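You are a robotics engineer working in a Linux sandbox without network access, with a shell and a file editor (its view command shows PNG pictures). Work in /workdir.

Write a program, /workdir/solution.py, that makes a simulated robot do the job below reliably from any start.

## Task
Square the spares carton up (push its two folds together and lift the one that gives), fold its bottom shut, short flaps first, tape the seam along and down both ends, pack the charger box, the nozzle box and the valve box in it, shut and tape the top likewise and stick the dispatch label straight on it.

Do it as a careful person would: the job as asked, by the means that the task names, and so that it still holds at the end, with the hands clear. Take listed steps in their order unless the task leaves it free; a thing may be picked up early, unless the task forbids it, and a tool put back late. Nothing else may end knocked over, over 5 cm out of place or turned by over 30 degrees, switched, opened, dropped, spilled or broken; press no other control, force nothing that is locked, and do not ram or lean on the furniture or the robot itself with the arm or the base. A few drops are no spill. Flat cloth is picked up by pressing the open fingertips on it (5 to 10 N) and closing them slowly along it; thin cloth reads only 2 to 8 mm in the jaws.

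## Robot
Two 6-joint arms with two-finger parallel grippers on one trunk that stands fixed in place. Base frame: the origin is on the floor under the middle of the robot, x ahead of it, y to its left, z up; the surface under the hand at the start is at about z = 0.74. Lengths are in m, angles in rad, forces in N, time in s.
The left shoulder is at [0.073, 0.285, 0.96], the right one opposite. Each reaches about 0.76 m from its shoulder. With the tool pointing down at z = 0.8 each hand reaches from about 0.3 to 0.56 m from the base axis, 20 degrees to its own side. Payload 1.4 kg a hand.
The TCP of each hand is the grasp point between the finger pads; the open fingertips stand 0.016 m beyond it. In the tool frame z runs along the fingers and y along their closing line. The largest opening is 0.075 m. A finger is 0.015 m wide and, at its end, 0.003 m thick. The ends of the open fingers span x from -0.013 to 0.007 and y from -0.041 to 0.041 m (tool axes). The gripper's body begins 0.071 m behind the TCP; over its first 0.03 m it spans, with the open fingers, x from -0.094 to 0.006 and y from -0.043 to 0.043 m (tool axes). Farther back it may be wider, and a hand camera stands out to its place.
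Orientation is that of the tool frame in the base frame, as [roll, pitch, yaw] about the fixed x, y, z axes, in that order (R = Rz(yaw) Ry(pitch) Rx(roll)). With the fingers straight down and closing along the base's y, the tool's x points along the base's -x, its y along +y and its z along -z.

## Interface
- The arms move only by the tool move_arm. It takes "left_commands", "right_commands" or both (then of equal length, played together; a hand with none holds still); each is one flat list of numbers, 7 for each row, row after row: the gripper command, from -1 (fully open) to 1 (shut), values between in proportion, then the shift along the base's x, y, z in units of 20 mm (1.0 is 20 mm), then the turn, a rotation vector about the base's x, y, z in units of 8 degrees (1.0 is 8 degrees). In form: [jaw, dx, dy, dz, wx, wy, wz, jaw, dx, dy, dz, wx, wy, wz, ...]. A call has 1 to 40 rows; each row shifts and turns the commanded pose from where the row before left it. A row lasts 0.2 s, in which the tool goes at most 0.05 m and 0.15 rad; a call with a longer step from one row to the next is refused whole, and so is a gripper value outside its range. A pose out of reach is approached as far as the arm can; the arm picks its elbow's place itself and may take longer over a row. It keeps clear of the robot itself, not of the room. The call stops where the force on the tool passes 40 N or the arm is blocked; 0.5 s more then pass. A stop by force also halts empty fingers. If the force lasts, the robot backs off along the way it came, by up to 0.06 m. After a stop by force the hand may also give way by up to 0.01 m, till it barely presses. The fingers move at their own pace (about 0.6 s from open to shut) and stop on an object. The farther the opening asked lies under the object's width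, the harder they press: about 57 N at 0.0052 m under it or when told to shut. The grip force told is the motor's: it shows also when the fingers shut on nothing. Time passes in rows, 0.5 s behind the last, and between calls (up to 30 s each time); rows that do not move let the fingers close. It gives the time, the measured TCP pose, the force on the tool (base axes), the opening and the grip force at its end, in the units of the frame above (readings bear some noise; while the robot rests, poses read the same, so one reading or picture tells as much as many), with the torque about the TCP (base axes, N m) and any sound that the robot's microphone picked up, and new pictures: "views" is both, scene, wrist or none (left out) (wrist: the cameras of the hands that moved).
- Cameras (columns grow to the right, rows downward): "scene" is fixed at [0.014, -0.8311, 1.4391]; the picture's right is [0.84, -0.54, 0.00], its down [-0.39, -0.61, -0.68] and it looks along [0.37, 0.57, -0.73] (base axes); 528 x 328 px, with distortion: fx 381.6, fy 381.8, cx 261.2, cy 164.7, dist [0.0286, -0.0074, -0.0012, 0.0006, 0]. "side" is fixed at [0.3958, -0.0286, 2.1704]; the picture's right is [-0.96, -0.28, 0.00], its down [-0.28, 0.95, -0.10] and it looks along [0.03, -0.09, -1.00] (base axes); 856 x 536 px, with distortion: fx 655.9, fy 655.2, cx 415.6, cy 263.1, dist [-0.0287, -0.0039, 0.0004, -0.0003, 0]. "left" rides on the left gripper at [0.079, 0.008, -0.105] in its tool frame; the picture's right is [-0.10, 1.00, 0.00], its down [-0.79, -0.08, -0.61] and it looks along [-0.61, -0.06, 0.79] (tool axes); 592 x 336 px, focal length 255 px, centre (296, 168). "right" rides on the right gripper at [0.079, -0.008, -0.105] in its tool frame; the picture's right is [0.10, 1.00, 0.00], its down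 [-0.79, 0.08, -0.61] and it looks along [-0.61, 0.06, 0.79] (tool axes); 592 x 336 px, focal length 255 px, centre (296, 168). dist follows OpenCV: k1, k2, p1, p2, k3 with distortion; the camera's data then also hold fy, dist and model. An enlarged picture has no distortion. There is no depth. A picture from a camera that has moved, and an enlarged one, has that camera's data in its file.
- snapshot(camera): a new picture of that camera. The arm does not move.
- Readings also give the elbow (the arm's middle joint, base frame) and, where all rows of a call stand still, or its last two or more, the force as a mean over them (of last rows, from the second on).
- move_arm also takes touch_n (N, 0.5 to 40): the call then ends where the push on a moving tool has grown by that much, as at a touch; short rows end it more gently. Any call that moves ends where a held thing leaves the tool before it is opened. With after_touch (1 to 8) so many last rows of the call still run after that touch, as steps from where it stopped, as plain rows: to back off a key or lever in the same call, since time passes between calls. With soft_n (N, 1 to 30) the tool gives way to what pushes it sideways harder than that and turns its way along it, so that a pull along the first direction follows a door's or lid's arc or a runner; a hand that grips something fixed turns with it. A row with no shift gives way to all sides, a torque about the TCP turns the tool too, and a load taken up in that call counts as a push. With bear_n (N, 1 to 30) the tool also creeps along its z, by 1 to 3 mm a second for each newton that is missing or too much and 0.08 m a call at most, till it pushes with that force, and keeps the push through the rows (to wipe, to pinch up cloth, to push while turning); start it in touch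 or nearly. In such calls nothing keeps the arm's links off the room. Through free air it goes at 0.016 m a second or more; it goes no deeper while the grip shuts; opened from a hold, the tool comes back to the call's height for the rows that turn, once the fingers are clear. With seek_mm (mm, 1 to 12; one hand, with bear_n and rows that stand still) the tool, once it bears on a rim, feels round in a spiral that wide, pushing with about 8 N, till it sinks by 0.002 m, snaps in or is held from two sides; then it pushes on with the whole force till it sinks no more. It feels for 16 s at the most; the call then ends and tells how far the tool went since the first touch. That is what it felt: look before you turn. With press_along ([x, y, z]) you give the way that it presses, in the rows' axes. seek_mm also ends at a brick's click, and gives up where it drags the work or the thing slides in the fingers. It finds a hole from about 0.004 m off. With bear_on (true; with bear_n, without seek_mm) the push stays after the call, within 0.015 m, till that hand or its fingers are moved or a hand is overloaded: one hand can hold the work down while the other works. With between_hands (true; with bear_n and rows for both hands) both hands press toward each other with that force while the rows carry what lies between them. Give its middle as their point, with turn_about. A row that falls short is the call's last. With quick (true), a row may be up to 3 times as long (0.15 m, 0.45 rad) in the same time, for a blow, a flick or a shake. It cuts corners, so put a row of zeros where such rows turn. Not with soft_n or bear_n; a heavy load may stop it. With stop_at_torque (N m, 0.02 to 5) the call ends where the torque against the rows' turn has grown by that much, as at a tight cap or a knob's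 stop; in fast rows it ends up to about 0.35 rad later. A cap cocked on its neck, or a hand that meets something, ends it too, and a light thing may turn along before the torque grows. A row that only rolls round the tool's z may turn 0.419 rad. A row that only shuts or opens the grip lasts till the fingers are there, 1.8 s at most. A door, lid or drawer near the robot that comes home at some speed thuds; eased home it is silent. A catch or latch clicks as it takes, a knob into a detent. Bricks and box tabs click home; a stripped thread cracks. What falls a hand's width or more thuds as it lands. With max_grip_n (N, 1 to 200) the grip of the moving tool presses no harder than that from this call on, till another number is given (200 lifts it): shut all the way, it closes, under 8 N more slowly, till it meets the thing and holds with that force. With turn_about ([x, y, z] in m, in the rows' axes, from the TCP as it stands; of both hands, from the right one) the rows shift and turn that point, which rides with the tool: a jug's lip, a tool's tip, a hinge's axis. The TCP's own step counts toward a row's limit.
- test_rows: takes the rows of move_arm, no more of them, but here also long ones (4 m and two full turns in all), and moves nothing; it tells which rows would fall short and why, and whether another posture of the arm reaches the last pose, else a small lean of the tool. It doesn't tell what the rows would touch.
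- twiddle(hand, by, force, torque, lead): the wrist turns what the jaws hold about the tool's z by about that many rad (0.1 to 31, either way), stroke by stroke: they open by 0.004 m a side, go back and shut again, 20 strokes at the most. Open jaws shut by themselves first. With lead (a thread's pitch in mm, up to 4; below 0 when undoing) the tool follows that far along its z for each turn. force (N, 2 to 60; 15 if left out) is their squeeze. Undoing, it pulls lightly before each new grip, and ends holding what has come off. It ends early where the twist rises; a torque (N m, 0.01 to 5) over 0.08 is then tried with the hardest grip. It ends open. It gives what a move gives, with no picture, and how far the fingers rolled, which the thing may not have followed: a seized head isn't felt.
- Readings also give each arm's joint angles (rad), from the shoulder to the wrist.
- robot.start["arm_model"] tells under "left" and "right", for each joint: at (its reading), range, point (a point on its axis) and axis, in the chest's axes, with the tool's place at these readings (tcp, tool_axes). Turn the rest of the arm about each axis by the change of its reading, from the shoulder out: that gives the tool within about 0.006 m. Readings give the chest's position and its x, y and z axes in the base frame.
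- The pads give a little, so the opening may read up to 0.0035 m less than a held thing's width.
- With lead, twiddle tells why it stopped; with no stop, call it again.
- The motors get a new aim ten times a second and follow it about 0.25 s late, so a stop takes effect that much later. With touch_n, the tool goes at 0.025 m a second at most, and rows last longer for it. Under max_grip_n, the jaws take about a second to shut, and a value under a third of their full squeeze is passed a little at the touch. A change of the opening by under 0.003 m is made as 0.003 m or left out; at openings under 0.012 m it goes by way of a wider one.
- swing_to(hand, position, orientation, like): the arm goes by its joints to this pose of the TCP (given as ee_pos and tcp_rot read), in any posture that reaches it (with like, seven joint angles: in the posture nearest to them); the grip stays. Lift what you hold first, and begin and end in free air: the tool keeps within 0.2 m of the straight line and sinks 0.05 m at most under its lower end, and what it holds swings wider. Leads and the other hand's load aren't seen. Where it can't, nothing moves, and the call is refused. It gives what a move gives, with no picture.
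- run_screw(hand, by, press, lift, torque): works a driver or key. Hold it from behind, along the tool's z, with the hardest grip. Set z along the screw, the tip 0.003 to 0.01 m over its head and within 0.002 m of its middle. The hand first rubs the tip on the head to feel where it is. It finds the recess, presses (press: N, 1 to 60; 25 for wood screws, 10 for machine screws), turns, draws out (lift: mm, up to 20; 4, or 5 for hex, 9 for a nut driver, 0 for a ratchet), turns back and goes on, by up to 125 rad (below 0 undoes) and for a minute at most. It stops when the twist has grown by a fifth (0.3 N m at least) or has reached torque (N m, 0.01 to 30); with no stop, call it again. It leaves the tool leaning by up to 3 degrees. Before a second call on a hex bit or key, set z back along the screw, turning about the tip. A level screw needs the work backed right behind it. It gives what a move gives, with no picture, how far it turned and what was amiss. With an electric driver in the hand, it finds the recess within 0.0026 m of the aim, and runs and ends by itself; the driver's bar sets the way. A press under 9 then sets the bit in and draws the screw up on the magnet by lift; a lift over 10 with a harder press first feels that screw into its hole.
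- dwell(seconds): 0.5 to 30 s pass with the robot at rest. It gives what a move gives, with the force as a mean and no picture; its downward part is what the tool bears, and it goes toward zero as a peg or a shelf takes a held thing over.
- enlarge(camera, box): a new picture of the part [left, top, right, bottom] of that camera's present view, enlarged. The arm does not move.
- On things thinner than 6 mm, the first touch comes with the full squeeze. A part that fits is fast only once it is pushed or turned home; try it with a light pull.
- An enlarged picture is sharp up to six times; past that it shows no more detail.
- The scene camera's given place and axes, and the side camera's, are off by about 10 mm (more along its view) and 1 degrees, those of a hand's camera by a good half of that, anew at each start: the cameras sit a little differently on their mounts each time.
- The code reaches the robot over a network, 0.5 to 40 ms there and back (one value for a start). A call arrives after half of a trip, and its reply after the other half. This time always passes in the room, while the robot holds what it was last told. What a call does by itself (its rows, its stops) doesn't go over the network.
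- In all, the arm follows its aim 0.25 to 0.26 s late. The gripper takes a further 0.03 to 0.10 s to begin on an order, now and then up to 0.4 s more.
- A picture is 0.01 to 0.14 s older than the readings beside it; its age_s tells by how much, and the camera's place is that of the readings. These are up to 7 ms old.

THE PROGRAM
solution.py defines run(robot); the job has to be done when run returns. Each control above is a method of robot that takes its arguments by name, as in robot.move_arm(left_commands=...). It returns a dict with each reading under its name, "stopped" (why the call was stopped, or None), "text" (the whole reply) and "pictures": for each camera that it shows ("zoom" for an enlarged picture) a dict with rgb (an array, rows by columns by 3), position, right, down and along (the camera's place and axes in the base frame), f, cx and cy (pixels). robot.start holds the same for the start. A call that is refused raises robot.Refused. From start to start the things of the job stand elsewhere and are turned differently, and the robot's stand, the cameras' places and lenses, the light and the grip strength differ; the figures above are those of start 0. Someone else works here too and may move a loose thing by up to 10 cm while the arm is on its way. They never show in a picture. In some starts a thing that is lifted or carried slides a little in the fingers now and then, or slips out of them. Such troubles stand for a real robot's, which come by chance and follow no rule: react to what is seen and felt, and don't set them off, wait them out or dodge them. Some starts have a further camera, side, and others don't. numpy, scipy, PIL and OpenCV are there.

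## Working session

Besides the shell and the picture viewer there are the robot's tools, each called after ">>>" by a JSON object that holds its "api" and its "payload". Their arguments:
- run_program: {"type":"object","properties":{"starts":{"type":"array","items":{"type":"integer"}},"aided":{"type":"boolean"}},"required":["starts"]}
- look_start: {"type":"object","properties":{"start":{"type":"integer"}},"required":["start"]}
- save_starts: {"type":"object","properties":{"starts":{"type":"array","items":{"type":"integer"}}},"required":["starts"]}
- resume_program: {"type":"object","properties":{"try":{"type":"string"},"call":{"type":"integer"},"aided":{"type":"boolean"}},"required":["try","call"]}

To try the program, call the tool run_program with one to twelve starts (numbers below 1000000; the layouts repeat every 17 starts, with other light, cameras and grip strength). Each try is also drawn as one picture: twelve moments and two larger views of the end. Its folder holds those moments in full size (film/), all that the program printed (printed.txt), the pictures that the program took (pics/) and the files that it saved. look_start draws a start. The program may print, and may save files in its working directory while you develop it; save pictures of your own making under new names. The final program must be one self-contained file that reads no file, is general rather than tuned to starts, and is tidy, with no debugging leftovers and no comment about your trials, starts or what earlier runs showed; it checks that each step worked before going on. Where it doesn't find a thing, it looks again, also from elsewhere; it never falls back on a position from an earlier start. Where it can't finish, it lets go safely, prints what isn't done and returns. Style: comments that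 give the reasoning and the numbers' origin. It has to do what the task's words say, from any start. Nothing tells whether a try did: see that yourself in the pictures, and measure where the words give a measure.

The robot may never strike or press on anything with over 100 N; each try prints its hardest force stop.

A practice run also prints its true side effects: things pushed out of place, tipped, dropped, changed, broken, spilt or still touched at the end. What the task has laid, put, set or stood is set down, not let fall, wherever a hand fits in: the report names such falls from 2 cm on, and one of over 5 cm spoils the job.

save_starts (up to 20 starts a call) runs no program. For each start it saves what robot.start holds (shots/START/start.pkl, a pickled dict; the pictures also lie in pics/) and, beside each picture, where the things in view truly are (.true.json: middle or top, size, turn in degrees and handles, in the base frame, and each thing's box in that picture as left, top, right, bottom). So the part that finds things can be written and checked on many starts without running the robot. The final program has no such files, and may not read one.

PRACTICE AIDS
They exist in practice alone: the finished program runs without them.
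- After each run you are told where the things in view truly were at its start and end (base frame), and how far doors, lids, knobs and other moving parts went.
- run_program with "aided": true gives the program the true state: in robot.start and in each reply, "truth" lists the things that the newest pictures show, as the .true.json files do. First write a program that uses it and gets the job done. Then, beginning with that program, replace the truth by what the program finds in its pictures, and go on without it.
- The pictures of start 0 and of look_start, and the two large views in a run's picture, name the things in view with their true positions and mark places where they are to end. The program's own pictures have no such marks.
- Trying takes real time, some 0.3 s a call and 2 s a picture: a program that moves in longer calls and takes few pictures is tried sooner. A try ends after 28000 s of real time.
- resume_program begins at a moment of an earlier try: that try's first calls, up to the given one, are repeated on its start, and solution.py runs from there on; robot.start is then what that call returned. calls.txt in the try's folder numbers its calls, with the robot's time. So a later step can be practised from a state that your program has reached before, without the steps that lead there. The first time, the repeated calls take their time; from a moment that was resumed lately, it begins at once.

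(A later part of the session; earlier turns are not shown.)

```bash
cd /workdir && dev/V 080 && dev/G 080_start14 68 330 200
```

```text
080_start0: survey@68
  !77 the carton could not be pushed to a place with room square:1499, bring:1448
   RECOVERED@100
  !100 the carton could not be pushed to a place with room square:1499, bring:1448
   RECOVERED@123
  !123 the carton could not be pushed to a place with room square:1499, bring:1448
   RECOVERED@146
  !146 the carton could not be pushed to a place with room square:1499, bring:1448
   RECOVERED@169
  !169 the carton could not be pushed to a place with room square:1499, bring:1448
   GAVE UP@174 cpu 115@174 406s
080_start1: survey@68 square@101 stand_up@120 shut@288 seal@428 lay_down@450 stand_up@469 charger@502 nozzle@535 valve@573 shut@724 seal@844
  !853 the label is not on its feeder take_label:2376
   RECOVERED@870 take_labe@890 stick_lab@912 tidy_gun@943 tidy_gun@949 END [] gun 5,0,0(0.66 169)@950 cpu 118@950 1319s
080_start14: survey@68 square@101
  !125 the carton is not as it should be stand_up:1591, bring:1445, shove:1424, see_carton:1357
   RECOVERED@148
  !155 the carton is not where it was stand_up:1597, glance:1260
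   RECOVERED@178
  !185 the carton is not where it was stand_up:1597, glance:1260
   RECOVERED@208 square@239 stand_up@272
  !302 a flap is stuck shut:1783, crease:1745, push_short:1739, press:1657
   RECOVERED@326
  !525 a flap is stuck shut:1786, fold_longs:1762, press:1657
   GAVE UP@530 cpu 89@530 822s
080_start5: survey@69 square@102 stand_up@121
  !365 a flap is stuck shut:1783, crease:1745, push_short:1739, press:1657
   RECOVERED@388 shut@561 seal@694 lay_down@716 stand_up@735 charger@768
  !785 a move was stopped: stopped in row 4 (left hand): the held thing left the tool; the commanded pose is now the measured one pack_box:2262, take_box:2222, move:452, play:40
   RECOVERED@807
  !824 a move was stopped: stopped in row 4 (left hand): the held thing left the tool; the commanded pose is now the measured one pack_box:2262, take_box:2222, move:452, play:40
  
  !832 the left hand has lost its hold get_clear:2515, put_box:2249, see_box:2226, see_held:1276
   RECOVERED@849 CRASH Traceback (most recent call last):@849
    File "/workdir/dev/h.py", line 164, in whole
      b.work(b.next_step); left=b.finish(); d.log('END',left,compare(b,d.T,'gun'))
      ~~~~~~^^^^^^^^^^^^^
    File "/workdir/runs/080_start5/job_src.txt", line 2553, in work
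      step[0](*step[1:])
      ~~~~~~~^^^^^^^^^^^
    File "/workdir/runs/080_start5/job_src.txt", line 2255, in pack_box
      self.refresh(name)
      ~~~~~~~~~~~~^^^^^^
    File "/workdir/runs/080_start5/job_src.txt", line 1291, in refresh
      middle = np.mean([self.centre(name) for name in own], axis=0)
                        ~~~~~~~~~~~^^^^^^
    File "/workdir/runs/080_start5/job_src.txt", line 1250, in centre
      return np.mean([block.centre for block in obstacle(name, self.things[name])], axis=0)
                                                               ~~~~~~~~~~~^^^^^^
  KeyError: 'nozzle box' cpu 112@849 1154s
68 gun 5,-2,0(0.88 399) fee 2,-4,-1(0.54 168) lea 8,-5,-0(0.49 235) cha 2,-2,-0(0.64 188) noz 2,-2,-1(0.65 135) val 3,-7,0(0.58 69) edge 0.262
68 DONE survey 0 
69 plan [0.08 25 10 25 ] 0.838 | sh 2.0 b 0,-,0,0 
75 glance carton x 0.448 y -0.254 yaw -57 shear 2 lying 1 (0.60 246) | sh 2.0 b 0,-,0,0 t 0,-0,0,- 0.398,-0.179,0.742 yaw -57 tilt 0
79 (0, 5) 0.416 | sh 2.0 b 0,-,0,0 t 0,-0,0,0 0.397,-0.178,0.742 yaw -56 tilt 0 | l [2 -6 1] [2 -3 -3] r [-2 -2 -3] [-3 5 1]
81 (15, 12) 0.411 | sh 2.0 b 0,-,0,0 t 0,-0,0,0 0.397,-0.178,0.749 yaw -57 tilt 4 | l [3 -7 2] [6 -8 -7] r [-4 -2 -10] [-7 10 3]
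83 (30, 12) 0.398 | sh 28 b -0,-,0,-0 t -0,-0,0,-0 0.397,-0.178,0.742 yaw -57 tilt 0 | l [3 -7 2] [6 -8 -7] r [-4 0 1] [-6 10 -1]
85 (65, 4) 0.358 | sh 63 b -0,-,0,-0 t -0,-0,0,-0 0.397,-0.176,0.746 yaw -55 tilt 2 | l [-6 5 -16] [1 -1 7] r [8 -5 7] [-2 4 -2]
87 (110, 2) 0.236 | sh 118 b 0,-0,1.9,0 t 0,-0,0,- 0.435,-0.235,0.749 yaw -55 tilt 3 | l [-5 3 -14] [-2 4 6] r [-16 3 -18] [-1 1 -2]
89 left off | sh 116 b 0,-0,1.7,0 t 0,-0,-,0 0.435,-0.235,0.743 yaw -55 tilt 2 | r [-19 4 -21] [-1 1 -1]
92 (142, 0.5) 0.686 | sh 135 b 0,1,1.0,0 t -,-0,0,0 0.432,-0.235,0.742 yaw -56 tilt 0 | r [-1 -31 3] [2 6 -8]
94 (80, 0) 0.824 | sh 88 b -,1,1.0,0 t -,-0,0,0 0.430,-0.230,0.742 yaw -57 tilt 0 
101 see_carton carton x 0.432 y -0.236 yaw -57 shear 88 lying 1 (0.54 203) | sh 88 b 0,1,1.0,0 t 0,-0,-,0 0.430,-0.230,0.742 yaw -57 tilt 0
101 DONE square 0 
101 bring [0.44 -0.24 0.828] -80 1.0 
111 see_carton carton NOT FOUND | sh 57 b 0,1,1.0,0 t 0,-,0,0 0.440,-0.232,0.742 yaw -60 tilt 0
125 see_carton carton NOT FOUND | sh 57 b 0,1,1.0,0 t 0,-,0,0 0.440,-0.232,0.742 yaw -60 tilt 0
125 trouble: the carton is not as it should be ['stand_up:1591', 'bring:1445', 'shove:1424', 'see_carton:1357']
136 see_carton carton x 0.451 y -0.255 yaw -61 shear 76 lying 1 (0.34 151) | sh 57 b 0,1,1.0,0 t 0,-0,-,0 0.440,-0.232,0.742 yaw -60 tilt 0
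142 refresh charger box x 0.344 y 0.133 yaw -53 (0.70 165) | cha 0,-2,-0(0.70 165)
142 refresh nozzle box x 0.467 y 0.123 yaw -168 (0.62 134) | noz 2,-5,-0(0.62 134)
142 refresh valve box x 0.603 y 0.202 yaw -33 (0.66 114) | val 3,-7,-0(0.66 114)
148 refresh gun x 0.503 y -0.623 yaw 2 (0.59 147) | gun 4,-2,1(0.59 147)
148 RECOVERED
149 plan [-0.04 70 38 ] 1.0 [0.4 -0.2 0.877] | sh 57 b -,1,1.0,0 t -,-0,-,0 0.440,-0.232,0.742 yaw -60 tilt 0 
155 glance carton NOT FOUND | sh 57 b 0,1,1.0,0 t 0,-,0,0 0.440,-0.232,0.742 yaw -60 tilt 0
155 trouble: the carton is not where it was ['work:2553', 'stand_up:1597', 'glance:1260']
166 see_carton carton x 0.454 y -0.260 yaw -61 shear 72 lying 1 (0.35 144) | sh 57 b 0,1,1.0,0 t 0,-0,-,0 0.440,-0.232,0.742 yaw -60 tilt 0
172 refresh charger box x 0.343 y 0.134 yaw -53 (0.67 130) | cha 0,-1,-0(0.67 130)
172 refresh nozzle box x 0.467 y 0.123 yaw -168 (0.61 135) | noz 2,-4,0(0.61 135)
172 refresh valve box x 0.603 y 0.202 yaw -33 (0.68 101) | val 3,-7,0(0.68 101)
178 refresh gun x 0.503 y -0.623 yaw 2 (0.61 152) | gun 4,-2,1(0.61 152)
178 RECOVERED
179 plan [-0.04 70 38 ] 1.0 [0.4 -0.2 0.877] | sh 57 b -,1,1.0,0 t -,-0,-,0 0.440,-0.232,0.742 yaw -60 tilt 0 
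185 glance carton NOT FOUND | sh 57 b 0,1,1.0,0 t 0,-,0,0 0.440,-0.232,0.742 yaw -60 tilt 0
185 trouble: the carton is not where it was ['work:2553', 'stand_up:1597', 'glance:1260']
196 see_carton carton x 0.464 y -0.276 yaw -60 shear 58 lying 1 (0.60 262) | sh 57 b 0,1,1.0,0 t 0,-,0,0 0.440,-0.232,0.742 yaw -60 tilt 0
202 refresh charger box x 0.347 y 0.129 yaw -53 (0.75 173) | cha 2,-5,-0(0.75 173)
202 refresh nozzle box x 0.467 y 0.123 yaw -168 (0.60 133) | noz 2,-5,-0(0.60 133)
202 refresh valve box x 0.603 y 0.202 yaw -33 (0.68 98) | val 3,-7,0(0.68 98)
208 refresh gun x 0.503 y -0.623 yaw 2 (0.59 148) | gun 4,-2,1(0.59 148)
208 RECOVERED
209 plan [0 35 10 25] 1.0 | sh 57 b -,1,1.0,0 t -,-0,-,0 0.440,-0.232,0.742 yaw -60 tilt 0 
217 glance carton x 0.466 y -0.275 yaw -60 shear 58 lying 1 (0.60 204) | sh 57 b 0,1,1.0,0 t 0,-0,-,0 0.440,-0.232,0.742 yaw -60 tilt 0
221 (0, 5) 0.346 | sh 73 b 0,1,1.0,0 t 0,-0,0,- 0.440,-0.232,0.742 yaw -60 tilt 0 | l [-5 6 0] [4 -7 -8] r [-14 23 -12] [-2 1 2]
223 (65, 4) 0.291 | sh 86 b 0,1,1.0,0 t 0,-0,0,- 0.450,-0.249,0.742 yaw -61 tilt 0 | l [11 -9 2] [-2 3 6] r [-15 24 -13] [0 0 1]
225 (110, 2) 0.231 | sh 123 b 0,1,1.0,0 t 0,-0,-,0 0.448,-0.249,0.742 yaw -62 tilt 0 | l [-1 0 -5] [-2 3 3] r [-15 0 -19] [-1 2 -1]
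227 left off | sh 124 b 0,1,1.0,0 t 0,-0,-,0 0.447,-0.249,0.742 yaw -62 tilt 0 | r [-16 2 -20] [-1 1 0]
230 (142, 0.5) 0.676 | sh 135 b 0,1,1.0,0 t -,-0,0,0 0.447,-0.235,0.742 yaw -62 tilt 0 | r [10 -32 13] [0 6 -8]
232 (80, 0) 0.813 | sh 93 b -,1,1.0,0 t -,-0,0,0 0.443,-0.231,0.742 yaw -62 tilt 0 
239 see_carton carton x 0.442 y -0.232 yaw -63 shear 93 lying 1 (0.57 217) | sh 93 b 0,1,1.0,0 t 0,-0,-,0 0.443,-0.231,0.742 yaw -62 tilt 0
239 DONE square 0 
240 plan [-0.04 70 38 ] 0.699 [0.4 -0.2 0.877] | sh 93 b 0,1,1.0,0 t 0,-0,-,0 0.443,-0.231,0.742 yaw -62 tilt 0 
245 glance carton x 0.443 y -0.231 yaw -62 shear 93 lying 1 (0.42 124) | sh 93 b 0,1,1.0,0 t 0,-0,-,0 0.443,-0.231,0.742 yaw -62 tilt 0
249 up 0.003 | sh 91 b 0,1,1,-14 t 0,-,1.4,0 0.279,-0.252,0.887 yaw -61 tilt 79 
258 see_carton carton NOT FOUND | sh 86 b 0,1,1,-8.3 t 0,0,1.0,- 0.296,-0.233,0.876 yaw -62
272 see_carton carton 0 2 near -1 far -8 x 0.378 y -0.201 yaw -63 shear 86 (0.48 425) | sh 86 b 0,1,1,-8.3 t 0,0,1.0,- 0.296,-0.233,0.876 yaw -62
272 DONE stand_up 0 
272 plan right 90/11 90/6 62/0 -0.123 
273 pinch [-0.09, 50, -1] 0.494 
279 glance carton 0 2 near -1 far -8 x 0.380 y -0.199 yaw -63 shear 86 (0.36 134) | sh 86 b 0,1,1,-8.3 t 0,0,1.0,- 0.296,-0.233,0.876 yaw -62
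284   | sh 86 b 1,2.9,-0,-8.3 t 0,0,1,- 0.296,-0.234,0.876 yaw -62 | l [-1 2 1] [1 -2 -1] r [-1 -1 -3] [0 1 1]
286   | sh 92 b 1,8.5,-0,-8.3 t 0,0,1,- 0.296,-0.235,0.876 yaw -63 | l [-1 1 1] [1 -2 0] r [-2 -4 -3] [-1 2 1]
288   | sh 97 b 1,12,-0,-8.3 t 0,0,1,- 0.296,-0.235,0.876 yaw -63 | l [-1 1 1] [2 -3 0] r [0 -5 -4] [-2 4 0]
290   | sh 100 b 1,15,-1,-8.3 t 0,0,1,- 0.296,-0.235,0.876 yaw -63 | l [0 1 1] [2 -3 0] r [4 -8 -4] [-2 4 -1]
294   | sh 103 b 1,16,-1.5,-8.3 t 0,0,1.2,- 0.297,-0.235,0.877 yaw -63 | l [0 1 2] [3 -6 -1] r [16 -17 -9] [-5 8 -2]
298   | sh 103 b 1,17,-1.9,-8.3 t 0,0,1.2,- 0.297,-0.234,0.877 yaw -64 | l [0 1 1] [2 -5 -1] r [28 -35 -3] [-5 10 -6]
302   | sh 103 b 1,18,-2.0,-8.3 t 0,0,1.1,- 0.297,-0.234,0.876 yaw -64 | l [0 1 1] [2 -3 -1] r [31 -42 10] [-3 10 -13]
302 trouble: a flap is stuck ['shut:1783', 'crease:1745', 'push_short:1739', 'press:1657']
314 see_carton carton 0 8 near -1 far -10 x 0.342 y -0.167 yaw -65 shear 96 (0.40 186) | sh 96 b 1,6.9,-0,-8.3 t 0,0,1.0,- 0.267,-0.210,0.876 yaw -64
320 refresh charger box x 0.344 y 0.134 yaw -53 (0.73 135) | cha 0,0,-0(0.73 135)
320 refresh nozzle box x 0.465 y 0.122 yaw -168 (0.59 101) | noz 0,-5,-0(0.59 101)
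320 refresh valve box x 0.603 y 0.202 yaw -33 (0.68 99) | val 3,-7,0(0.68 99)
326 refresh gun x 0.503 y -0.624 yaw 2 (0.70 234) | gun 3,-2,1(0.70 234)
326 RECOVERED
326 plan right 90/6 64/0 0.164 
327 pinch [-0.09, 40, -1] 1.0 
```

```bash
cd /workdir && dev/G 080_start14 327 530 150 | cut -c1-150 | head -70
```

```text
327 pinch [-0.09, 40, -1] 1.0 
334 glance carton 2 5 near -1 far -8 x 0.345 y -0.167 yaw -65 shear 97 (0.45 181) | sh 96 b 1,6.9,-0,-8.3 t 0,0,1.0,- 0.267,-0.210,0.876 yaw -64
339   | sh 96 b 1,14,-0,-8.3 t 0,0,1,- 0.267,-0.210,0.876 yaw -65 | l [0 1 4] [1 -2 -1] r [2 -2 -2] [-1 2 2]
341   | sh 99 b 1,18,-1,-8.3 t 0,0,1.1,- 0.267,-0.210,0.876 yaw -65 | l [0 1 4] [1 -3 -1] r [-1 -3 -3] [-1 3 2]
343   | sh 99 b 1,19,-1,-8.3 t 0,0,1,- 0.268,-0.210,0.876 yaw -65 | l [0 1 4] [2 -4 -1] r [1 -9 -2] [-2 5 1]
347   | sh 99 b 1,25,-1.9,-8.3 t 0,0,-0,- 0.270,-0.209,0.876 yaw -65 | l [2 1 4] [3 -7 -1] r [0 -13 -6] [-4 9 0]
351   | sh 99 b 1,30,-2.8,-8.3 t 0,0,-0,- 0.271,-0.208,0.876 yaw -65 | l [3 2 5] [2 -6 -1] r [4 -17 -4] [-5 9 -2]
355   | sh 98 b 1,38,-3.5,-8.3 t 0,0,-1.5,- 0.273,-0.205,0.877 yaw -64 | l [3 4 4] [2 -6 -2] r [8 -24 -4] [-4 10 -1]
359   | sh 97 b 1,42,-4.1,-8.3 t 0,0,-1.4,- 0.273,-0.205,0.876 yaw -64 | l [1 4 4] [1 -4 -2] r [16 -26 7] [-4 8 -7]
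363   | sh 97 b 1,48,-4.3,-8.3 t -,0,-3.1,8.1 0.275,-0.202,0.876 yaw -63 | l [3 6 3] [0 -3 -2] r [20 -26 8] [-4 6 -8]
367   | sh 96 b 1,51,-4.7,-8.3 t -,0,-3.7,8.9 0.276,-0.201,0.876 yaw -63 | l [3 7 3] [-1 -1 -2] r [27 -28 21] [-2 4 -14]
371   | sh 95 b 1,57,-4.6,-8.3 t -,0,-4.3,10 0.276,-0.199,0.876 yaw -63 | l [3 10 3] [-2 1 -3] r [40 -36 37] [-1 3 -16]
375   | sh 95 b 1,60,-4.5,-8.3 t -,0,-4.9,11 0.277,-0.198,0.876 yaw -63 | l [3 11 2] [-3 3 -3] r [45 -35 44] [1 0 -17]
379   | sh 94 b 1,61,-4.1,-8.3 t -,0,-6.9,13 0.279,-0.196,0.876 yaw -63 | l [4 13 2] [-3 4 -3] r [47 -29 52] [3 -3 -21]
383   | sh 94 b 1,63,-3.7,-8.3 t -,0,-7.4,13 0.279,-0.196,0.876 yaw -63 | l [5 13 2] [-3 2 -3] r [48 -23 54] [3 -2 -20]
392 see_carton carton 0 35 near -1 far -10 x 0.348 y -0.165 yaw -65 shear 92 (0.32 122) | sh 92 b 1,36,-1,-8.3 t -,0,2.0,1.5 0.266,-0.201,0.876 yaw -6
392 plan left 0/32 0/24 0/15 0.766 
393 pinch [0.06, -10, -1] 0.183 
393 bent right 11 J4 ['come_to', 'travel']
400 glance carton 0 36 near -1 far -12 x 0.344 y -0.164 yaw -65 shear 92 (0.41 195) | sh 92 b 1,36,-1,-8.3 t 0,0,2.0,- 0.266,-0.201,0.876 yaw -65
405   | sh 92 b 1,36,1,-8.4 t 0,0,1.4,- 0.267,-0.200,0.876 yaw -66 | l [-2 -3 -1] [0 0 1] r [0 -1 -1] [0 1 1]
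407   | sh 90 b 5.8,36,1,-8.4 t 0,0,1.4,- 0.267,-0.200,0.876 yaw -66 | l [-2 -2 -3] [1 -1 1] r [0 -1 -1] [-1 1 1]
409   | sh 90 b 10,36,1,-8.4 t 0,0,1.4,- 0.267,-0.200,0.876 yaw -66 | l [-4 4 -8] [1 -2 1] r [0 0 -1] [-1 2 1]
413   | sh 82 b 14,36,0,-8.4 t 0,0,1.2,- 0.268,-0.200,0.876 yaw -66 | l [-4 15 -16] [2 -6 0] r [0 0 -1] [-2 4 2]
417   | sh 82 b 17,36,-0,-8.4 t 0,0,1.0,- 0.268,-0.200,0.876 yaw -66 | l [-12 31 -17] [4 -9 -5] r [0 0 -1] [-2 5 1]
421   | sh 82 b 22,36,-1,-8.4 t 0,0,1,- 0.268,-0.200,0.876 yaw -65 | l [-24 41 -25] [4 -9 -7] r [0 -1 -1] [-2 4 1]
425   | sh 82 b 24,36,-1.0,-8.4 t 0,0,0,- 0.269,-0.201,0.876 yaw -65 | l [-30 51 -24] [4 -8 -10] r [0 -2 -1] [-1 3 1]
429   | sh 83 b 27,36,-1.3,-8.4 t 0,-,-1.8,4.3 0.273,-0.200,0.876 yaw -66 | l [-44 54 -23] [5 -7 -8] r [4 -2 -2] [-1 1 0]
433   | sh 83 b 27,36,-1.3,-8.4 t 0,-,-1.9,4.4 0.273,-0.200,0.876 yaw -66 | l [-44 55 1] [7 -10 -14] r [5 -3 -2] [0 0 1]
437   | sh 83 b 27,36,-1.3,-8.4 t 0,-,-2.2,4.8 0.274,-0.200,0.876 yaw -66 | l [-42 52 28] [8 -13 -23] r [6 -3 -2] [0 0 0]
441   | sh 83 b 27,36,-1.2,-8.4 t 0,-,-2.4,5.0 0.274,-0.200,0.876 yaw -66 | l [-39 45 42] [9 -14 -28] r [7 -3 -2] [0 -1 0]
445   | sh 82 b 26,35,-1.7,-8.4 t 0,-,-3.8,5.8 0.276,-0.200,0.876 yaw -66 | l [-34 37 52] [7 -10 -27] r [9 -4 -2] [0 -1 0]
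449   | sh 82 b 32,35,-2.5,-8.4 t 0,-,-5.7,8.0 0.280,-0.199,0.876 yaw -66 | l [-27 29 59] [5 -6 -25] r [11 -3 -3] [-1 -2 0]
453 bent right 3 J4 ['let_back', 'unpinch']
453 bent right 7 J4 ['let_back', 'unpinch']
453 bent right 12 J4 ['let_back', 'unpinch']
453 bent right 16 J4 ['let_back', 'unpinch']
458 see_carton carton 88 36 near -1 far -14 x 0.353 y -0.192 yaw -65 shear 86 (0.32 150) | sh 83 b 17,35,-1.3,-8.4 t 0,-,-0,1 0.271,-0.215,0.876 yaw -
458 plan right 90/6 65/0 0.629 
459 pinch [-0.09, 40, -1] 1.0 
465 glance carton 88 34 near -2 far -8 x 0.355 y -0.188 yaw -66 shear 84 (0.35 144) | sh 83 b 17,35,-1.3,-8.4 t 0,0,-0,- 0.271,-0.215,0.876 yaw -64
470   | sh 85 b 28,39,-0,-8.4 t 0,0,-,1.5 0.268,-0.220,0.876 yaw -66 | l [0 -3 11] [1 -1 -2] r [-1 1 -2] [0 1 0]
472   | sh 85 b 28,46,-0,-8.4 t -,0,1.3,1.5 0.268,-0.220,0.876 yaw -66 | l [0 -3 11] [1 -2 -2] r [1 -1 -4] [-1 2 1]
474   | sh 87 b 28,52,-0,-8.4 t -,0,1.3,1.5 0.268,-0.220,0.876 yaw -66 | l [0 -3 11] [1 -2 -2] r [1 -2 -6] [-1 2 1]
476   | sh 88 b 28,56,-0,-8.4 t -,0,1.3,1.5 0.268,-0.220,0.876 yaw -66 | l [0 -3 11] [1 -2 -2] r [1 -4 -3] [-1 2 0]
478   | sh 88 b 26,65,-0,-8.4 t -,0,1.0,1.6 0.269,-0.219,0.876 yaw -66 | l [0 -3 11] [1 -2 -2] r [0 -2 -2] [-1 1 -2]
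480   | sh 88 b 26,73,-0,-8.4 t -,0,1.0,1.6 0.269,-0.219,0.876 yaw -66 | l [0 -3 11] [1 -1 -2] r [0 -2 -3] [0 1 -2]
482   | sh 88 b 26,81,-0,-8.4 t -,0,1.0,1.6 0.269,-0.219,0.876 yaw -66 | l [0 -3 11] [0 -1 -2] r [-1 -1 -3] [0 0 -3]
484   | sh 89 b 24,93,-0,-8.4 t -,0,1.6,1.5 0.268,-0.220,0.876 yaw -67 | l [0 -3 11] [0 0 -2] r [-3 -2 -5] [0 0 -2]
486   | sh 89 b 24,101,-0,-8.4 t -,0,1.6,1.6 0.268,-0.220,0.876 yaw -67 | l [0 -3 11] [0 1 -2] r [-4 -4 -3] [1 -1 -3]
488   | sh 89 b 24,112,-0,-8.4 t -,0,1.6,1.6 0.268,-0.220,0.876 yaw -67 | l [0 -3 10] [0 1 -2] r [-5 -4 -2] [1 -1 -3]
490   | sh 89 b 24,125,-0,-8.4 t -,0,1.4,1.6 0.268,-0.220,0.876 yaw -67 | l [0 -3 10] [-1 2 -2] r [-7 -4 -3] [2 -2 -3]
492   | sh 89 b 24,136,-1,-8.4 t -,0,1.2,1.6 0.268,-0.220,0.876 yaw -67 | l [0 -2 10] [-1 3 -2] r [-6 -5 -4] [2 -3 -1]
495   | sh 88 b 24,146,-1,-8.4 t -,0,1.0,1.6 0.269,-0.220,0.876 yaw -67 | l [0 -2 10] [-1 3 -2] r [5 -5 -1] [0 -2 -1]
504 see_carton carton 88 86 near -2 far -7 x 0.357 y -0.181 yaw -70 shear 88 (0.42 192) | sh 88 b 16,86,-1.4,-8.4 t -,0,1.2,1.0 0.271,-0.202,0.876 yaw
504 plan left 8/49 0.846 
504 plan right 140/42 140/49 0.768 
511 glance carton 88 86 near -2 far -6 x 0.357 y -0.180 yaw -71 shear 88 (0.32 110) | sh 88 b 16,86,-1.4,-8.4 t 0,-,1.2,1.0 0.271,-0.202,0.876 yaw -71
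515   | sh 88 b 16,86,1.7,-4.8 t 0,-,2.2,0 0.268,-0.204,0.876 yaw -71 | l [5 -2 -6] [-2 1 2] r [4 -1 -4] [0 -1 3]
517   | sh 88 b 16,86,1.8,2.8 t 0,-,1.0,1.4 0.272,-0.205,0.877 yaw -70 | l [3 -4 -6] [-4 1 2] r [-3 -3 -6] [1 0 3]
521   | sh 88 b 16,86,1.8,2.8 t 0,-,1.3,1 0.278,-0.205,0.876 yaw -62 | l [6 16 -9] [-6 -4 -1] r [-7 -12 -13] [5 4 2]
525   | sh 88 b 16,86,1.9,2.9 t 0,-,-1,3.0 0.281,-0.203,0.876 yaw -62 | l [22 34 -12] [-9 -8 -3] r [-17 -21 -12] [10 8 -5]
525 trouble: a flap is stuck ['work:2553', 'shut:1786', 'fold_longs:1762', 'press:1657']
530 GAVE UP
530 cpu 89
```

```bash
cd /workdir && dev/G 080_start5 115 470 140 | grep -v refresh | head -120
```

```text
121 see_carton carton 0 0 near -1 far -8 x 0.385 y -0.192 yaw -62 shear 77 (0.67 314) | sh 77 b 0,-0,1,-9 t 1,0,0,- 0.298,-0.221,0.876 yaw -63
121 DONE stand_up 0 
121 plan right 90/6 61/0 0.353 
122 pinch [-0.09, 40, -1] 0.662 
128 glance carton 2 2 near -1 far -10 x 0.383 y -0.191 yaw -63 shear 78 (0.76 296) | sh 77 b 0,-0,1,-9 t 1,0,-,0 0.298,-0.221,0.876 yaw -63
133   | sh 78 b 0,13,0,-9 t 1,0,1,- 0.299,-0.221,0.876 yaw -63 | l [1 1 -1] [0 -1 0] r [3 -1 2] [-1 1 -1]
135   | sh 85 b 0,20,0,-9 t 1,0,1.2,- 0.299,-0.221,0.876 yaw -63 | l [1 1 0] [1 -2 0] r [4 0 -1] [-2 2 0]
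137   | sh 93 b 0,27,0,-9 t 1,0,1.2,- 0.299,-0.221,0.876 yaw -63 | l [2 1 0] [1 -3 0] r [1 3 -5] [-2 3 1]
139   | sh 94 b 0,31,0,-9 t 1,0,1.2,- 0.299,-0.221,0.876 yaw -64 | l [2 1 0] [1 -2 0] r [5 -4 -5] [-3 4 1]
142   | sh 94 b 0,38,-0,-9 t 1,0,1,- 0.300,-0.221,0.876 yaw -64 | l [2 1 0] [1 -3 0] r [2 -13 -10] [-3 6 3]
146   | sh 94 b 0,43,-0,-9 t 1,0,0,- 0.300,-0.220,0.876 yaw -64 | l [3 1 0] [1 -4 0] r [4 -15 -4] [-3 7 -4]
150   | sh 94 b 0,47,-1,-9 t 1,0,0,- 0.300,-0.220,0.876 yaw -64 | l [3 1 0] [1 -3 0] r [10 -26 0] [-4 8 -6]
154   | sh 94 b 0,51,-1,-9 t -,0,-0,2.3 0.301,-0.219,0.876 yaw -64 | l [2 2 -1] [0 -1 0] r [28 -30 6] [-5 7 -7]
158   | sh 93 b 0,54,-1.0,-9 t -,0,-0,2.4 0.301,-0.219,0.876 yaw -63 | l [2 3 -1] [-1 1 0] r [34 -38 19] [-4 6 -10]
162   | sh 93 b 0,61,-1.1,-9 t -,0,-1,2.8 0.301,-0.218,0.876 yaw -63 | l [1 4 -1] [-2 3 0] r [46 -45 38] [-2 4 -15]
166   | sh 93 b 0,62,-1.1,-9 t -,0,-2.4,4.3 0.303,-0.217,0.876 yaw -63 | l [2 5 -2] [-3 5 0] r [48 -41 49] [1 0 -19]
170   | sh 93 b 0,64,-1.2,-9 t -,0,-3.0,5.0 0.304,-0.216,0.876 yaw -63 | l [3 5 -1] [-3 4 0] r [49 -36 57] [2 0 -20]
174   | sh 92 b 0,66,-1,-9 t -,0,-4.0,6.0 0.304,-0.216,0.876 yaw -63 | l [3 5 -1] [-2 2 0] r [49 -30 60] [2 0 -20]
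183 see_carton carton 0 41 near -1 far -8 x 0.373 y -0.167 yaw -64 shear 95 (0.44 170) | sh 92 b 0,40,1,-9 t -,0,1.1,1.5 0.297,-0.219,0.876 yaw 
183 plan left 0/32 0/24 0/15 0.766 
184 pinch [0.06, -10, -1] 0.158 
184 bent right 11 J4 ['come_to', 'travel']
191 glance carton 0 40 near 0 far -10 x 0.373 y -0.170 yaw -63 shear 93 (0.72 320) | sh 92 b 0,37,1,-9 t 1,0,1.0,- 0.297,-0.219,0.876 yaw -63
196   | sh 92 b 1.0,45,-0,-9 t 1,0,1,- 0.300,-0.217,0.876 yaw -63 | l [0 -3 2] [0 0 0] r [-1 2 3] [0 0 0]
198   | sh 84 b 4.8,37,-0,-9 t 1,0,1,- 0.300,-0.217,0.876 yaw -63 | l [0 -1 -1] [1 -1 0] r [-1 3 3] [0 1 0]
200   | sh 74 b 7.1,37,-0,-10 t 1,0,1,- 0.300,-0.217,0.876 yaw -63 | l [0 3 -5] [1 -2 0] r [-2 3 3] [-1 1 0]
204   | sh 72 b 10,37,-1,-12 t 1,0,0,- 0.300,-0.217,0.876 yaw -63 | l [-1 16 -10] [2 -7 -3] r [-2 3 3] [-2 5 -1]
208   | sh 72 b 13,37,-1.8,-12 t 1,0,-0,- 0.301,-0.217,0.876 yaw -63 | l [-5 31 -9] [3 -10 -7] r [-2 3 3] [-2 5 -1]
212   | sh 72 b 16,37,-2.9,-12 t 1,0,-0,- 0.302,-0.218,0.876 yaw -62 | l [-9 38 -9] [3 -10 -10] r [-2 1 3] [-2 4 -1]
216   | sh 72 b 17,37,-3.2,-12 t 1,0,-0,- 0.302,-0.218,0.876 yaw -62 | l [-21 44 0] [4 -10 -15] r [-2 0 3] [-1 3 -2]
220   | sh 73 b 23,37,-4.7,-12 t 1,-0,-3.4,- 0.311,-0.218,0.876 yaw -62 | l [-34 43 -15] [4 -7 -13] r [6 0 3] [-1 1 -2]
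224   | sh 74 b 25,37,-5.2,-12 t 1,-,-3.6,10 0.313,-0.219,0.876 yaw -62 | l [-33 49 -4] [4 -7 -15] r [9 -2 2] [-1 0 -2]
228   | sh 74 b 25,37,-5.1,-12 t 1,-,-3.6,10 0.313,-0.219,0.876 yaw -62 | l [-30 47 22] [5 -10 -21] r [10 -3 2] [0 -1 -2]
232   | sh 74 b 22,37,-4.1,-12 t 1,-,-3.3,10 0.313,-0.219,0.876 yaw -62 | l [-27 40 37] [6 -12 -24] r [10 -3 2] [0 -2 -2]
236   | sh 75 b 27,37,-5.2,-12 t 1,-,-4.1,12 0.317,-0.221,0.876 yaw -62 | l [-20 32 47] [4 -7 -24] r [14 -6 1] [0 -2 -3]
240   | sh 76 b 32,37,-6.5,-12 t 1,-,-5.5,14 0.321,-0.222,0.876 yaw -62 tilt 91 | l [-13 25 56] [1 -3 -24] r [17 -7 1] [0 -4 -3]
244 bent right 3 J4 ['let_back', 'unpinch']
244 bent right 7 J4 ['let_back', 'unpinch']
244 bent right 11 J4 ['let_back', 'unpinch']
244 bent right 15 J4 ['let_back', 'unpinch']
249 see_carton carton NOT FOUND | sh 72 b 16,37,-2.8,-12 t 1,-,-1.1,0 0.310,-0.226,0.876 yaw -59
263 see_carton carton 88 40 near -1 far -10 x 0.392 y -0.194 yaw -58 shear 75 (0.38 377) | sh 72 b 16,37,-2.8,-12 t 1,-1.1,-1.1,- 0.310,-0.226,0
263 plan right 90/11 90/6 57/0 0.424 
264 pinch [-0.09, 50, -1] 1.0 
270 glance carton 17 40 near -1 far -13 x 0.395 y -0.199 yaw -59 shear 73 (0.78 340) | sh 72 b 16,37,-2.8,-12 t 1,-1.1,-,0 0.310,-0.226,0.876 ya
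275   | sh 82 b 18,52,-0,-12 t 1,-1.1,-,1 0.317,-0.250,0.877 yaw -61 | l [-1 0 -1] [0 -1 0] r [3 -4 -2] [-1 2 1]
277   | sh 83 b 18,60,-0,-12 t 1,-1.1,-,1 0.317,-0.250,0.877 yaw -61 | l [-1 0 -1] [1 -1 0] r [0 1 -2] [-1 1 -1]
279   | sh 83 b 18,63,0,-12 t -,-1.1,-1.0,1 0.317,-0.251,0.877 yaw -61 | l [-1 0 -2] [1 -1 0] r [-3 4 -4] [-1 1 -1]
281   | sh 83 b 18,68,0,-12 t -,-1.1,-1.0,1 0.317,-0.251,0.877 yaw -61 | l [0 -1 -2] [0 0 1] r [-3 2 -2] [0 1 -2]
283   | sh 84 b 18,72,0,-14 t -,-1.1,-0,0 0.316,-0.252,0.876 yaw -61 | l [0 -1 -2] [0 0 1] r [-3 -1 1] [0 1 -3]
285   | sh 85 b 18,77,0,-14 t -,-1.0,0,0 0.316,-0.252,0.876 yaw -62 | l [0 0 -2] [0 1 1] r [-5 -3 3] [1 1 -5]
287   | sh 88 b 18,88,0,-14 t -,-1.0,0,1 0.316,-0.252,0.876 yaw -62 | l [0 -1 -2] [0 1 1] r [-10 -5 -2] [1 0 -4]
291   | sh 88 b 16,45,-0,-13 t -,-1.0,-1.3,2.9 0.324,-0.249,0.877 yaw -61 | l [4 1 -2] [-1 1 1] r [1 -4 -8] [0 1 2]
295   | sh 88 b 16,45,-0,-13 t -,-1.0,-1.3,2.6 0.324,-0.250,0.877 yaw -61 | l [3 0 -2] [-1 2 1] r [-1 -5 -9] [0 1 2]
297   | sh 88 b 16,45,-0,-13 t -,-1.0,-1.3,2.6 0.324,-0.250,0.877 yaw -61 | l [3 0 -2] [-2 2 1] r [0 -6 -3] [0 0 0]
299   | sh 88 b 16,45,-0,-13 t -,-1.0,-1.3,2.5 0.324,-0.250,0.877 yaw -61 | l [3 0 -2] [-2 2 1] r [4 -8 -2] [0 0 0]
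303   | sh 87 b 16,45,-0,-13 t -,-1.0,-1.3,2.5 0.323,-0.249,0.877 yaw -61 | l [2 0 -2] [-2 3 1] r [6 -10 0] [0 0 0]
307   | sh 87 b 16,45,-0,-13 t -,-1.0,-1.3,2.3 0.323,-0.249,0.877 yaw -61 | l [2 0 -2] [-2 3 1] r [8 -13 2] [0 0 1]
316 see_carton carton 17 44 near -1 far -16 x 0.384 y -0.199 yaw -61 shear 85 (0.78 351) | sh 85 b 16,44,-1.4,-13 t -,-1.0,1.0,1 0.304,-0.240,0.
316 plan left 0/32 0/24 0/15 0.766 
317 pinch [0.09, 0, -1] 0.311 
317 bent right 7 J4 ['come_to', 'travel']
324 glance carton 16 44 near -2 far -14 x 0.385 y -0.199 yaw -61 shear 85 (0.78 403) | sh 85 b 16,44,-1.4,-13 t 1,-1.0,1.0,- 0.304,-0.240,0.876 
329   | sh 84 b 16,44,0,-13 t 1,-1.0,1,- 0.308,-0.238,0.876 yaw -61 | l [0 -4 0] [0 0 0] r [0 1 0] [-1 1 1]
331   | sh 84 b 19,44,0,-13 t 1,-1.0,1,- 0.308,-0.238,0.876 yaw -61 | l [0 0 -3] [0 0 0] r [0 1 0] [-1 1 1]
333   | sh 84 b 22,44,0,-13 t 1,-1.0,1,- 0.308,-0.238,0.876 yaw -61 | l [-3 6 -5] [1 -2 -1] r [0 1 0] [-1 1 1]
337   | sh 84 b 26,44,-0,-13 t 1,-1.0,1,- 0.308,-0.238,0.876 yaw -61 | l [-14 24 -18] [4 -7 -4] r [-1 2 0] [-3 4 1]
341   | sh 84 b 30,44,-1,-13 t 1,-1.0,0,- 0.309,-0.238,0.876 yaw -61 | l [-19 29 -13] [5 -8 -8] r [-1 2 0] [-2 4 1]
345   | sh 85 b 34,44,-1.0,-13 t 1,-1.0,0,- 0.309,-0.238,0.876 yaw -61 | l [-21 32 -6] [5 -8 -12] r [0 1 0] [-2 3 1]
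349   | sh 85 b 37,44,-1.2,-13 t 1,-1.0,-0,- 0.310,-0.238,0.876 yaw -61 | l [-25 35 4] [5 -8 -16] r [0 0 -1] [-1 1 1]
353   | sh 86 b 62,44,-1.9,-13 t 1,-,-3.5,6.7 0.317,-0.238,0.876 yaw -62 | l [-24 24 -1] [3 -4 -14] r [7 -1 -1] [-1 0 1]
357   | sh 87 b 63,44,-1.8,-13 t 1,-,-3.6,6.8 0.317,-0.238,0.876 yaw -62 | l [-24 24 19] [4 -6 -19] r [8 -2 -1] [0 -2 1]
361   | sh 87 b 74,44,-1.9,-13 t 1,-,-4.2,7.7 0.319,-0.239,0.876 yaw -62 | l [-20 19 36] [4 -7 -21] r [10 -4 -1] [1 -3 0]
365   | sh 88 b 84,44,-1.7,-13 t 1,-,-4.3,8.0 0.320,-0.240,0.876 yaw -62 | l [-15 10 50] [5 -7 -23] r [11 -5 -1] [1 -4 0]
365 trouble: a flap is stuck ['shut:1783', 'crease:1745', 'push_short:1739', 'press:1657']
367 bent right 4 J4 ['work', 'get_clear']
367 bent right 8 J4 ['work', 'get_clear']
377 see_carton carton 98 44 near -2 far -14 x 0.355 y -0.149 yaw -77 shear 87 (0.68 360) | sh 88 b 100,44,-1,-13 t 0,-1,-0,- 0.269,-0.171,0.876 
388 RECOVERED
388 plan right 154/26 166/24 -180/24 -180/15 0.67 
389 pinch [-0.06, 40, -1] 1.0 
396 glance carton 96 44 near -2 far -14 x 0.355 y -0.149 yaw -78 shear 88 (0.73 308) | sh 88 b 100,44,-1,-13 t 0,-1,-0,- 0.269,-0.171,0.876 yaw 
401   | sh 88 b 86,45,0,-13 t 0,-1,-0,- 0.272,-0.171,0.877 yaw -77 | l [2 1 -1] [0 0 0] r [-2 2 -1] [0 0 1]
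403   | sh 88 b 86,51,1,-13 t -,-1,-0,2.1 0.271,-0.171,0.877 yaw -77 | l [1 0 -2] [0 0 0] r [0 2 -1] [-1 0 1]
405   | sh 88 b 86,57,1,-13 t -,-1,-0,2.0 0.271,-0.171,0.877 yaw -77 | l [1 0 -2] [0 0 1] r [-2 1 -2] [0 0 0]
407   | sh 88 b 86,63,1,-13 t -,-1,-0,2.0 0.271,-0.171,0.877 yaw -77 | l [1 0 -2] [0 0 1] r [-2 1 0] [0 0 -1]
409   | sh 88 b 86,70,1,-13 t -,-1,-0,2.1 0.271,-0.172,0.877 yaw -77 | l [1 0 -2] [0 0 1] r [-2 -1 2] [0 1 -2]
411   | sh 88 b 86,79,1,-13 t -,-1,-0,2.1 0.271,-0.172,0.876 yaw -77 | l [1 0 -2] [0 0 1] r [-2 -2 2] [0 1 -3]
413   | sh 88 b 86,90,1,-13 t -,-1,-0,2.1 0.271,-0.172,0.876 yaw -77 | l [1 0 -2] [0 1 1] r [-1 -2 2] [0 0 -4]
415   | sh 88 b 86,104,1,-13 t -,-1,0,1.7 0.271,-0.172,0.876 yaw -77 | l [1 0 -2] [-1 2 1] r [1 -4 0] [0 0 -4]
417   | sh 88 b 86,114,1,-13 t -,-1,0,1.7 0.271,-0.172,0.876 yaw -77 | l [1 0 -2] [-1 2 1] r [2 -7 1] [0 0 -4]
419   | sh 88 b 86,127,1,-13 t -,-1,0,1.7 0.271,-0.172,0.876 yaw -77 | l [1 1 -2] [-1 3 1] r [2 -5 -2] [0 -1 -2]
421   | sh 88 b 86,136,1,-13 t -,-1,0,1.7 0.271,-0.172,0.876 yaw -77 | l [2 1 -2] [-1 3 0] r [4 -6 1] [0 -1 -3]
423   | sh 88 b 86,143,1,-13 t -,-1,0,1.7 0.271,-0.172,0.876 yaw -77 | l [1 1 -2] [-1 4 1] r [2 -1 -1] [1 -3 -2]
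425   | sh 88 b 86,153,1,-13 t -,-1,0,1.7 0.271,-0.172,0.876 yaw -77 | l [1 1 -2] [-1 4 1] r [4 -5 0] [0 -2 -1]
434 see_carton carton 86 89 near -2 far -12 x 0.358 y -0.149 yaw -77 shear 88 (0.63 256) | sh 88 b 86,90,1,-13 t -,-1,0,1.7 0.271,-0.172,0.876 y
434 plan left 0/32 0/24 0/15 0.657 
435 pinch [0.06, -10, -1] 0.329 
435 bent right 8 J4 ['come_to', 'travel']
441 glance carton 83 89 near -2 far -13 x 0.358 y -0.150 yaw -78 shear 89 (0.64 272) | sh 88 b 86,90,1,-13 t 0,-,0,1.7 0.271,-0.172,0.876 yaw -7
446   | sh 89 b 86,89,0,-13 t 0,-,0,2.1 0.277,-0.171,0.878 yaw -78 tilt 91 | l [-3 2 -6] [0 0 0] r [1 0 -3] [0 -1 3]
448   | sh 89 b 88,89,0,-13 t 0,-,0,2.1 0.277,-0.171,0.878 yaw -78 tilt 91 | l [-4 3 -6] [0 0 0] r [1 0 -4] [0 -1 4]
450   | sh 89 b 92,89,0,-13 t 0,-,0,2.1 0.277,-0.171,0.878 yaw -78 tilt 91 | l [-5 3 -5] [0 0 -1] r [1 0 -4] [0 -1 3]
452   | sh 89 b 95,89,1,-13 t 0,-,0,2.2 0.277,-0.171,0.878 yaw -78 | l [-3 2 -1] [0 0 -1] r [1 0 -4] [0 -1 4]
454   | sh 89 b 102,89,1,-13 t 0,-,0,2.2 0.277,-0.171,0.878 yaw -78 | l [-3 1 -2] [0 0 -1] r [1 0 -4] [0 -2 4]
456   | sh 89 b 110,89,1,-13 t 0,-,0,2.2 0.277,-0.171,0.878 yaw -78 | l [-2 1 -3] [0 1 -1] r [1 0 -4] [0 -2 4]
458   | sh 89 b 118,89,1,-13 t 0,-,0,2.2 0.277,-0.171,0.878 yaw -78 | l [-1 0 -3] [0 1 -1] r [1 0 -4] [0 -2 4]
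460   | sh 88 b 120,89,1,-13 t 0,-,0,2.1 0.276,-0.171,0.877 yaw -78 | l [-1 0 -1] [0 1 -1] r [1 0 -4] [0 -2 4]
462   | sh 88 b 133,89,1,-13 t 0,-,0,2.1 0.276,-0.171,0.877 yaw -78 | l [-4 1 -4] [0 2 0] r [1 -1 -5] [0 -2 4]
464   | sh 88 b 136,89,1,-13 t 0,-,0,2.1 0.276,-0.171,0.877 yaw -78 | l [0 -1 0] [-1 2 -1] r [1 -1 -5] [0 -3 4]
466   | sh 89 b 150,89,1,-13 t 0,-,0,2.1 0.276,-0.171,0.877 yaw -78 | l [-1 3 -6] [-1 2 0] r [1 -1 -5] [1 -3 4]
468   | sh 89 b 151,89,1.0,-13 t 0,-,0,2.1 0.276,-0.171,0.877 yaw -78 | l [-1 0 0] [-1 3 -1] r [1 -1 -5] [1 -3 4]
```

```bash
cd /workdir && cat dev/showfit.py && ls runs/080_start14/fit_* | tr '\n' ' ' && python dev/showfit.py 080_start14/fit_258c
```

```text
import sys; sys.path.insert(0,'/workdir/dev')
from off import *
name,old,f,views,T=pickle.load(open('/workdir/runs/'+sys.argv[1]+'.pkl','rb'))
print(vstr(old)); print(vstr(f))
if name=='carton':
    g=fit(views,carton_model,old,NEAR_SPREAD); print('plain',vstr(g),g.seen)
    b=Bench.read_flaps(None,views,g); print('flaps',vstr(b))
sheet([draw(v,MODELS[name](f)) for v in views],2,560)
runs/080_start14/fit_101c.pkl runs/080_start14/fit_111c.pkl runs/080_start14/fit_125c.pkl runs/080_start14/fit_136c.pkl runs/080_start14/fit_142c.pkl runs/080_start14/fit_142n.pkl runs/080_start14/fit_142v.pkl runs/080_start14/fit_148g.pkl runs/080_start14/fit_155c.pkl runs/080_start14/fit_166c.pkl runs/080_start14/fit_172c.pkl runs/080_start14/fit_172n.pkl runs/080_start14/fit_172v.pkl runs/080_start14/fit_178g.pkl runs/080_start14/fit_185c.pkl runs/080_start14/fit_196c.pkl runs/080_start14/fit_202c.pkl runs/080_start14/fit_202n.pkl runs/080_start14/fit_202v.pkl runs/080_start14/fit_208g.pkl runs/080_start14/fit_217c.pkl runs/080_start14/fit_239c.pkl runs/080_start14/fit_245c.pkl runs/080_start14/fit_258c.pkl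 runs/080_start14/fit_272c.pkl runs/080_start14/fit_279c.pkl runs/080_start14/fit_314c.pkl runs/080_start14/fit_320c.pkl runs/080_start14/fit_320n.pkl runs/080_start14/fit_320v.pkl runs/080_start14/fit_326g.pkl runs/080_start14/fit_334c.pkl runs/080_start14/fit_392c.pkl runs/080_start14/fit_400c.pkl runs/080_start14/fit_458c.pkl runs/080_start14/fit_465c.pkl runs/080_start14/fit_504c.pkl runs/080_start14/fit_511c.pkl runs/080_start14/fit_75c.pkl x 0.400 y -0.200 yaw -62 shear 93 (0.00 0)
x 0.400 y -0.200 yaw -62 shear 93 (0.00 0)
plain x 0.380 y -0.200 yaw -61 shear 93 (0.14 55) 406
flaps x 0.380 y -0.200 yaw -61 shear 93 (0.14 55)
```

```bash
cd /workdir && cat dev/off.py && python dev/showfit.py 080_start14/fit_272c
```

```text
"""offline helpers on the saved views of run 039"""
from h import *
STARTS=(0,1,3,5,7,8,9,10,12,13,14,16)
def load(s):
    T,d=pickle.load(open(f'/workdir/runs/039_start{s}/data.pkl','rb'))
    arms={n:Arm(n) for n in HANDS}; err={n:a.error for n,a in arms.items()}; err.update(scene=np.zeros(6),side=np.zeros(6)); V=[]
    for x in d:
        T.update(x['T'])
        if x['tag']=='plain': continue
        for n in HANDS: arms[n].q=x['q'][n]
        v=View(x['cam'],x['pic'],arms,err); v.tag=x['tag']; V.append(v)
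    t=T['c left wall']; ax=-unit(vec(*t['axis'][:2],0)); u=np.cross(ax,Z); c=np.array(t['centre'])+u*.12
    return T,V,arms,err,(c[0],c[1],bearing(u))
def draw(v,parts,scale=1):
    im=cv2.resize(v.rgb[:,:,::-1],None,fx=scale,fy=scale,interpolation=cv2.INTER_CUBIC)
    if parts:
        w,o,p=v.outline(parts); uv=v.project(w@np.vstack([c for c,_ in parts])); o=unit((o@v.pose()[1])[:,:2]); off,f=v.edges(uv,o,p,np.full(len(uv),3.))
        for a,b,c in zip(uv,off,f): cv2.circle(im,tuple(np.round(((a+.5)*scale-.5)*4).astype(int)),4,(255,0,255) if not c else (0,255,255) if abs(b)<1.5 else (0,0,255),-1,cv2.LINE_AA,2)
    return im
def sheet(ims,cols=3,w=528,name='/workdir/pics/a.png'):
    ims=[cv2.resize(i,(w,int(w*.6)),interpolation=cv2.INTER_AREA) for i in ims]
    while len(ims)%cols: ims.append(ims[0]*0)
    cv2.imwrite(name,np.vstack([np.hstack(ims[i:i+cols]) for i in range(0,len(ims),cols)]))
x 0.400 y -0.200 yaw -62 shear 93 (0.00 0)
left end 0 right end 2 near -1 far -8 x 0.378 y -0.201 yaw -63 shear 86 (0.48 425)
plain x 0.375 y -0.196 yaw -63 shear 93 (0.29 249) 856
flaps right end -2 near 0 far -10 x 0.375 y -0.196 yaw -63 shear 93 (0.00 0)
```

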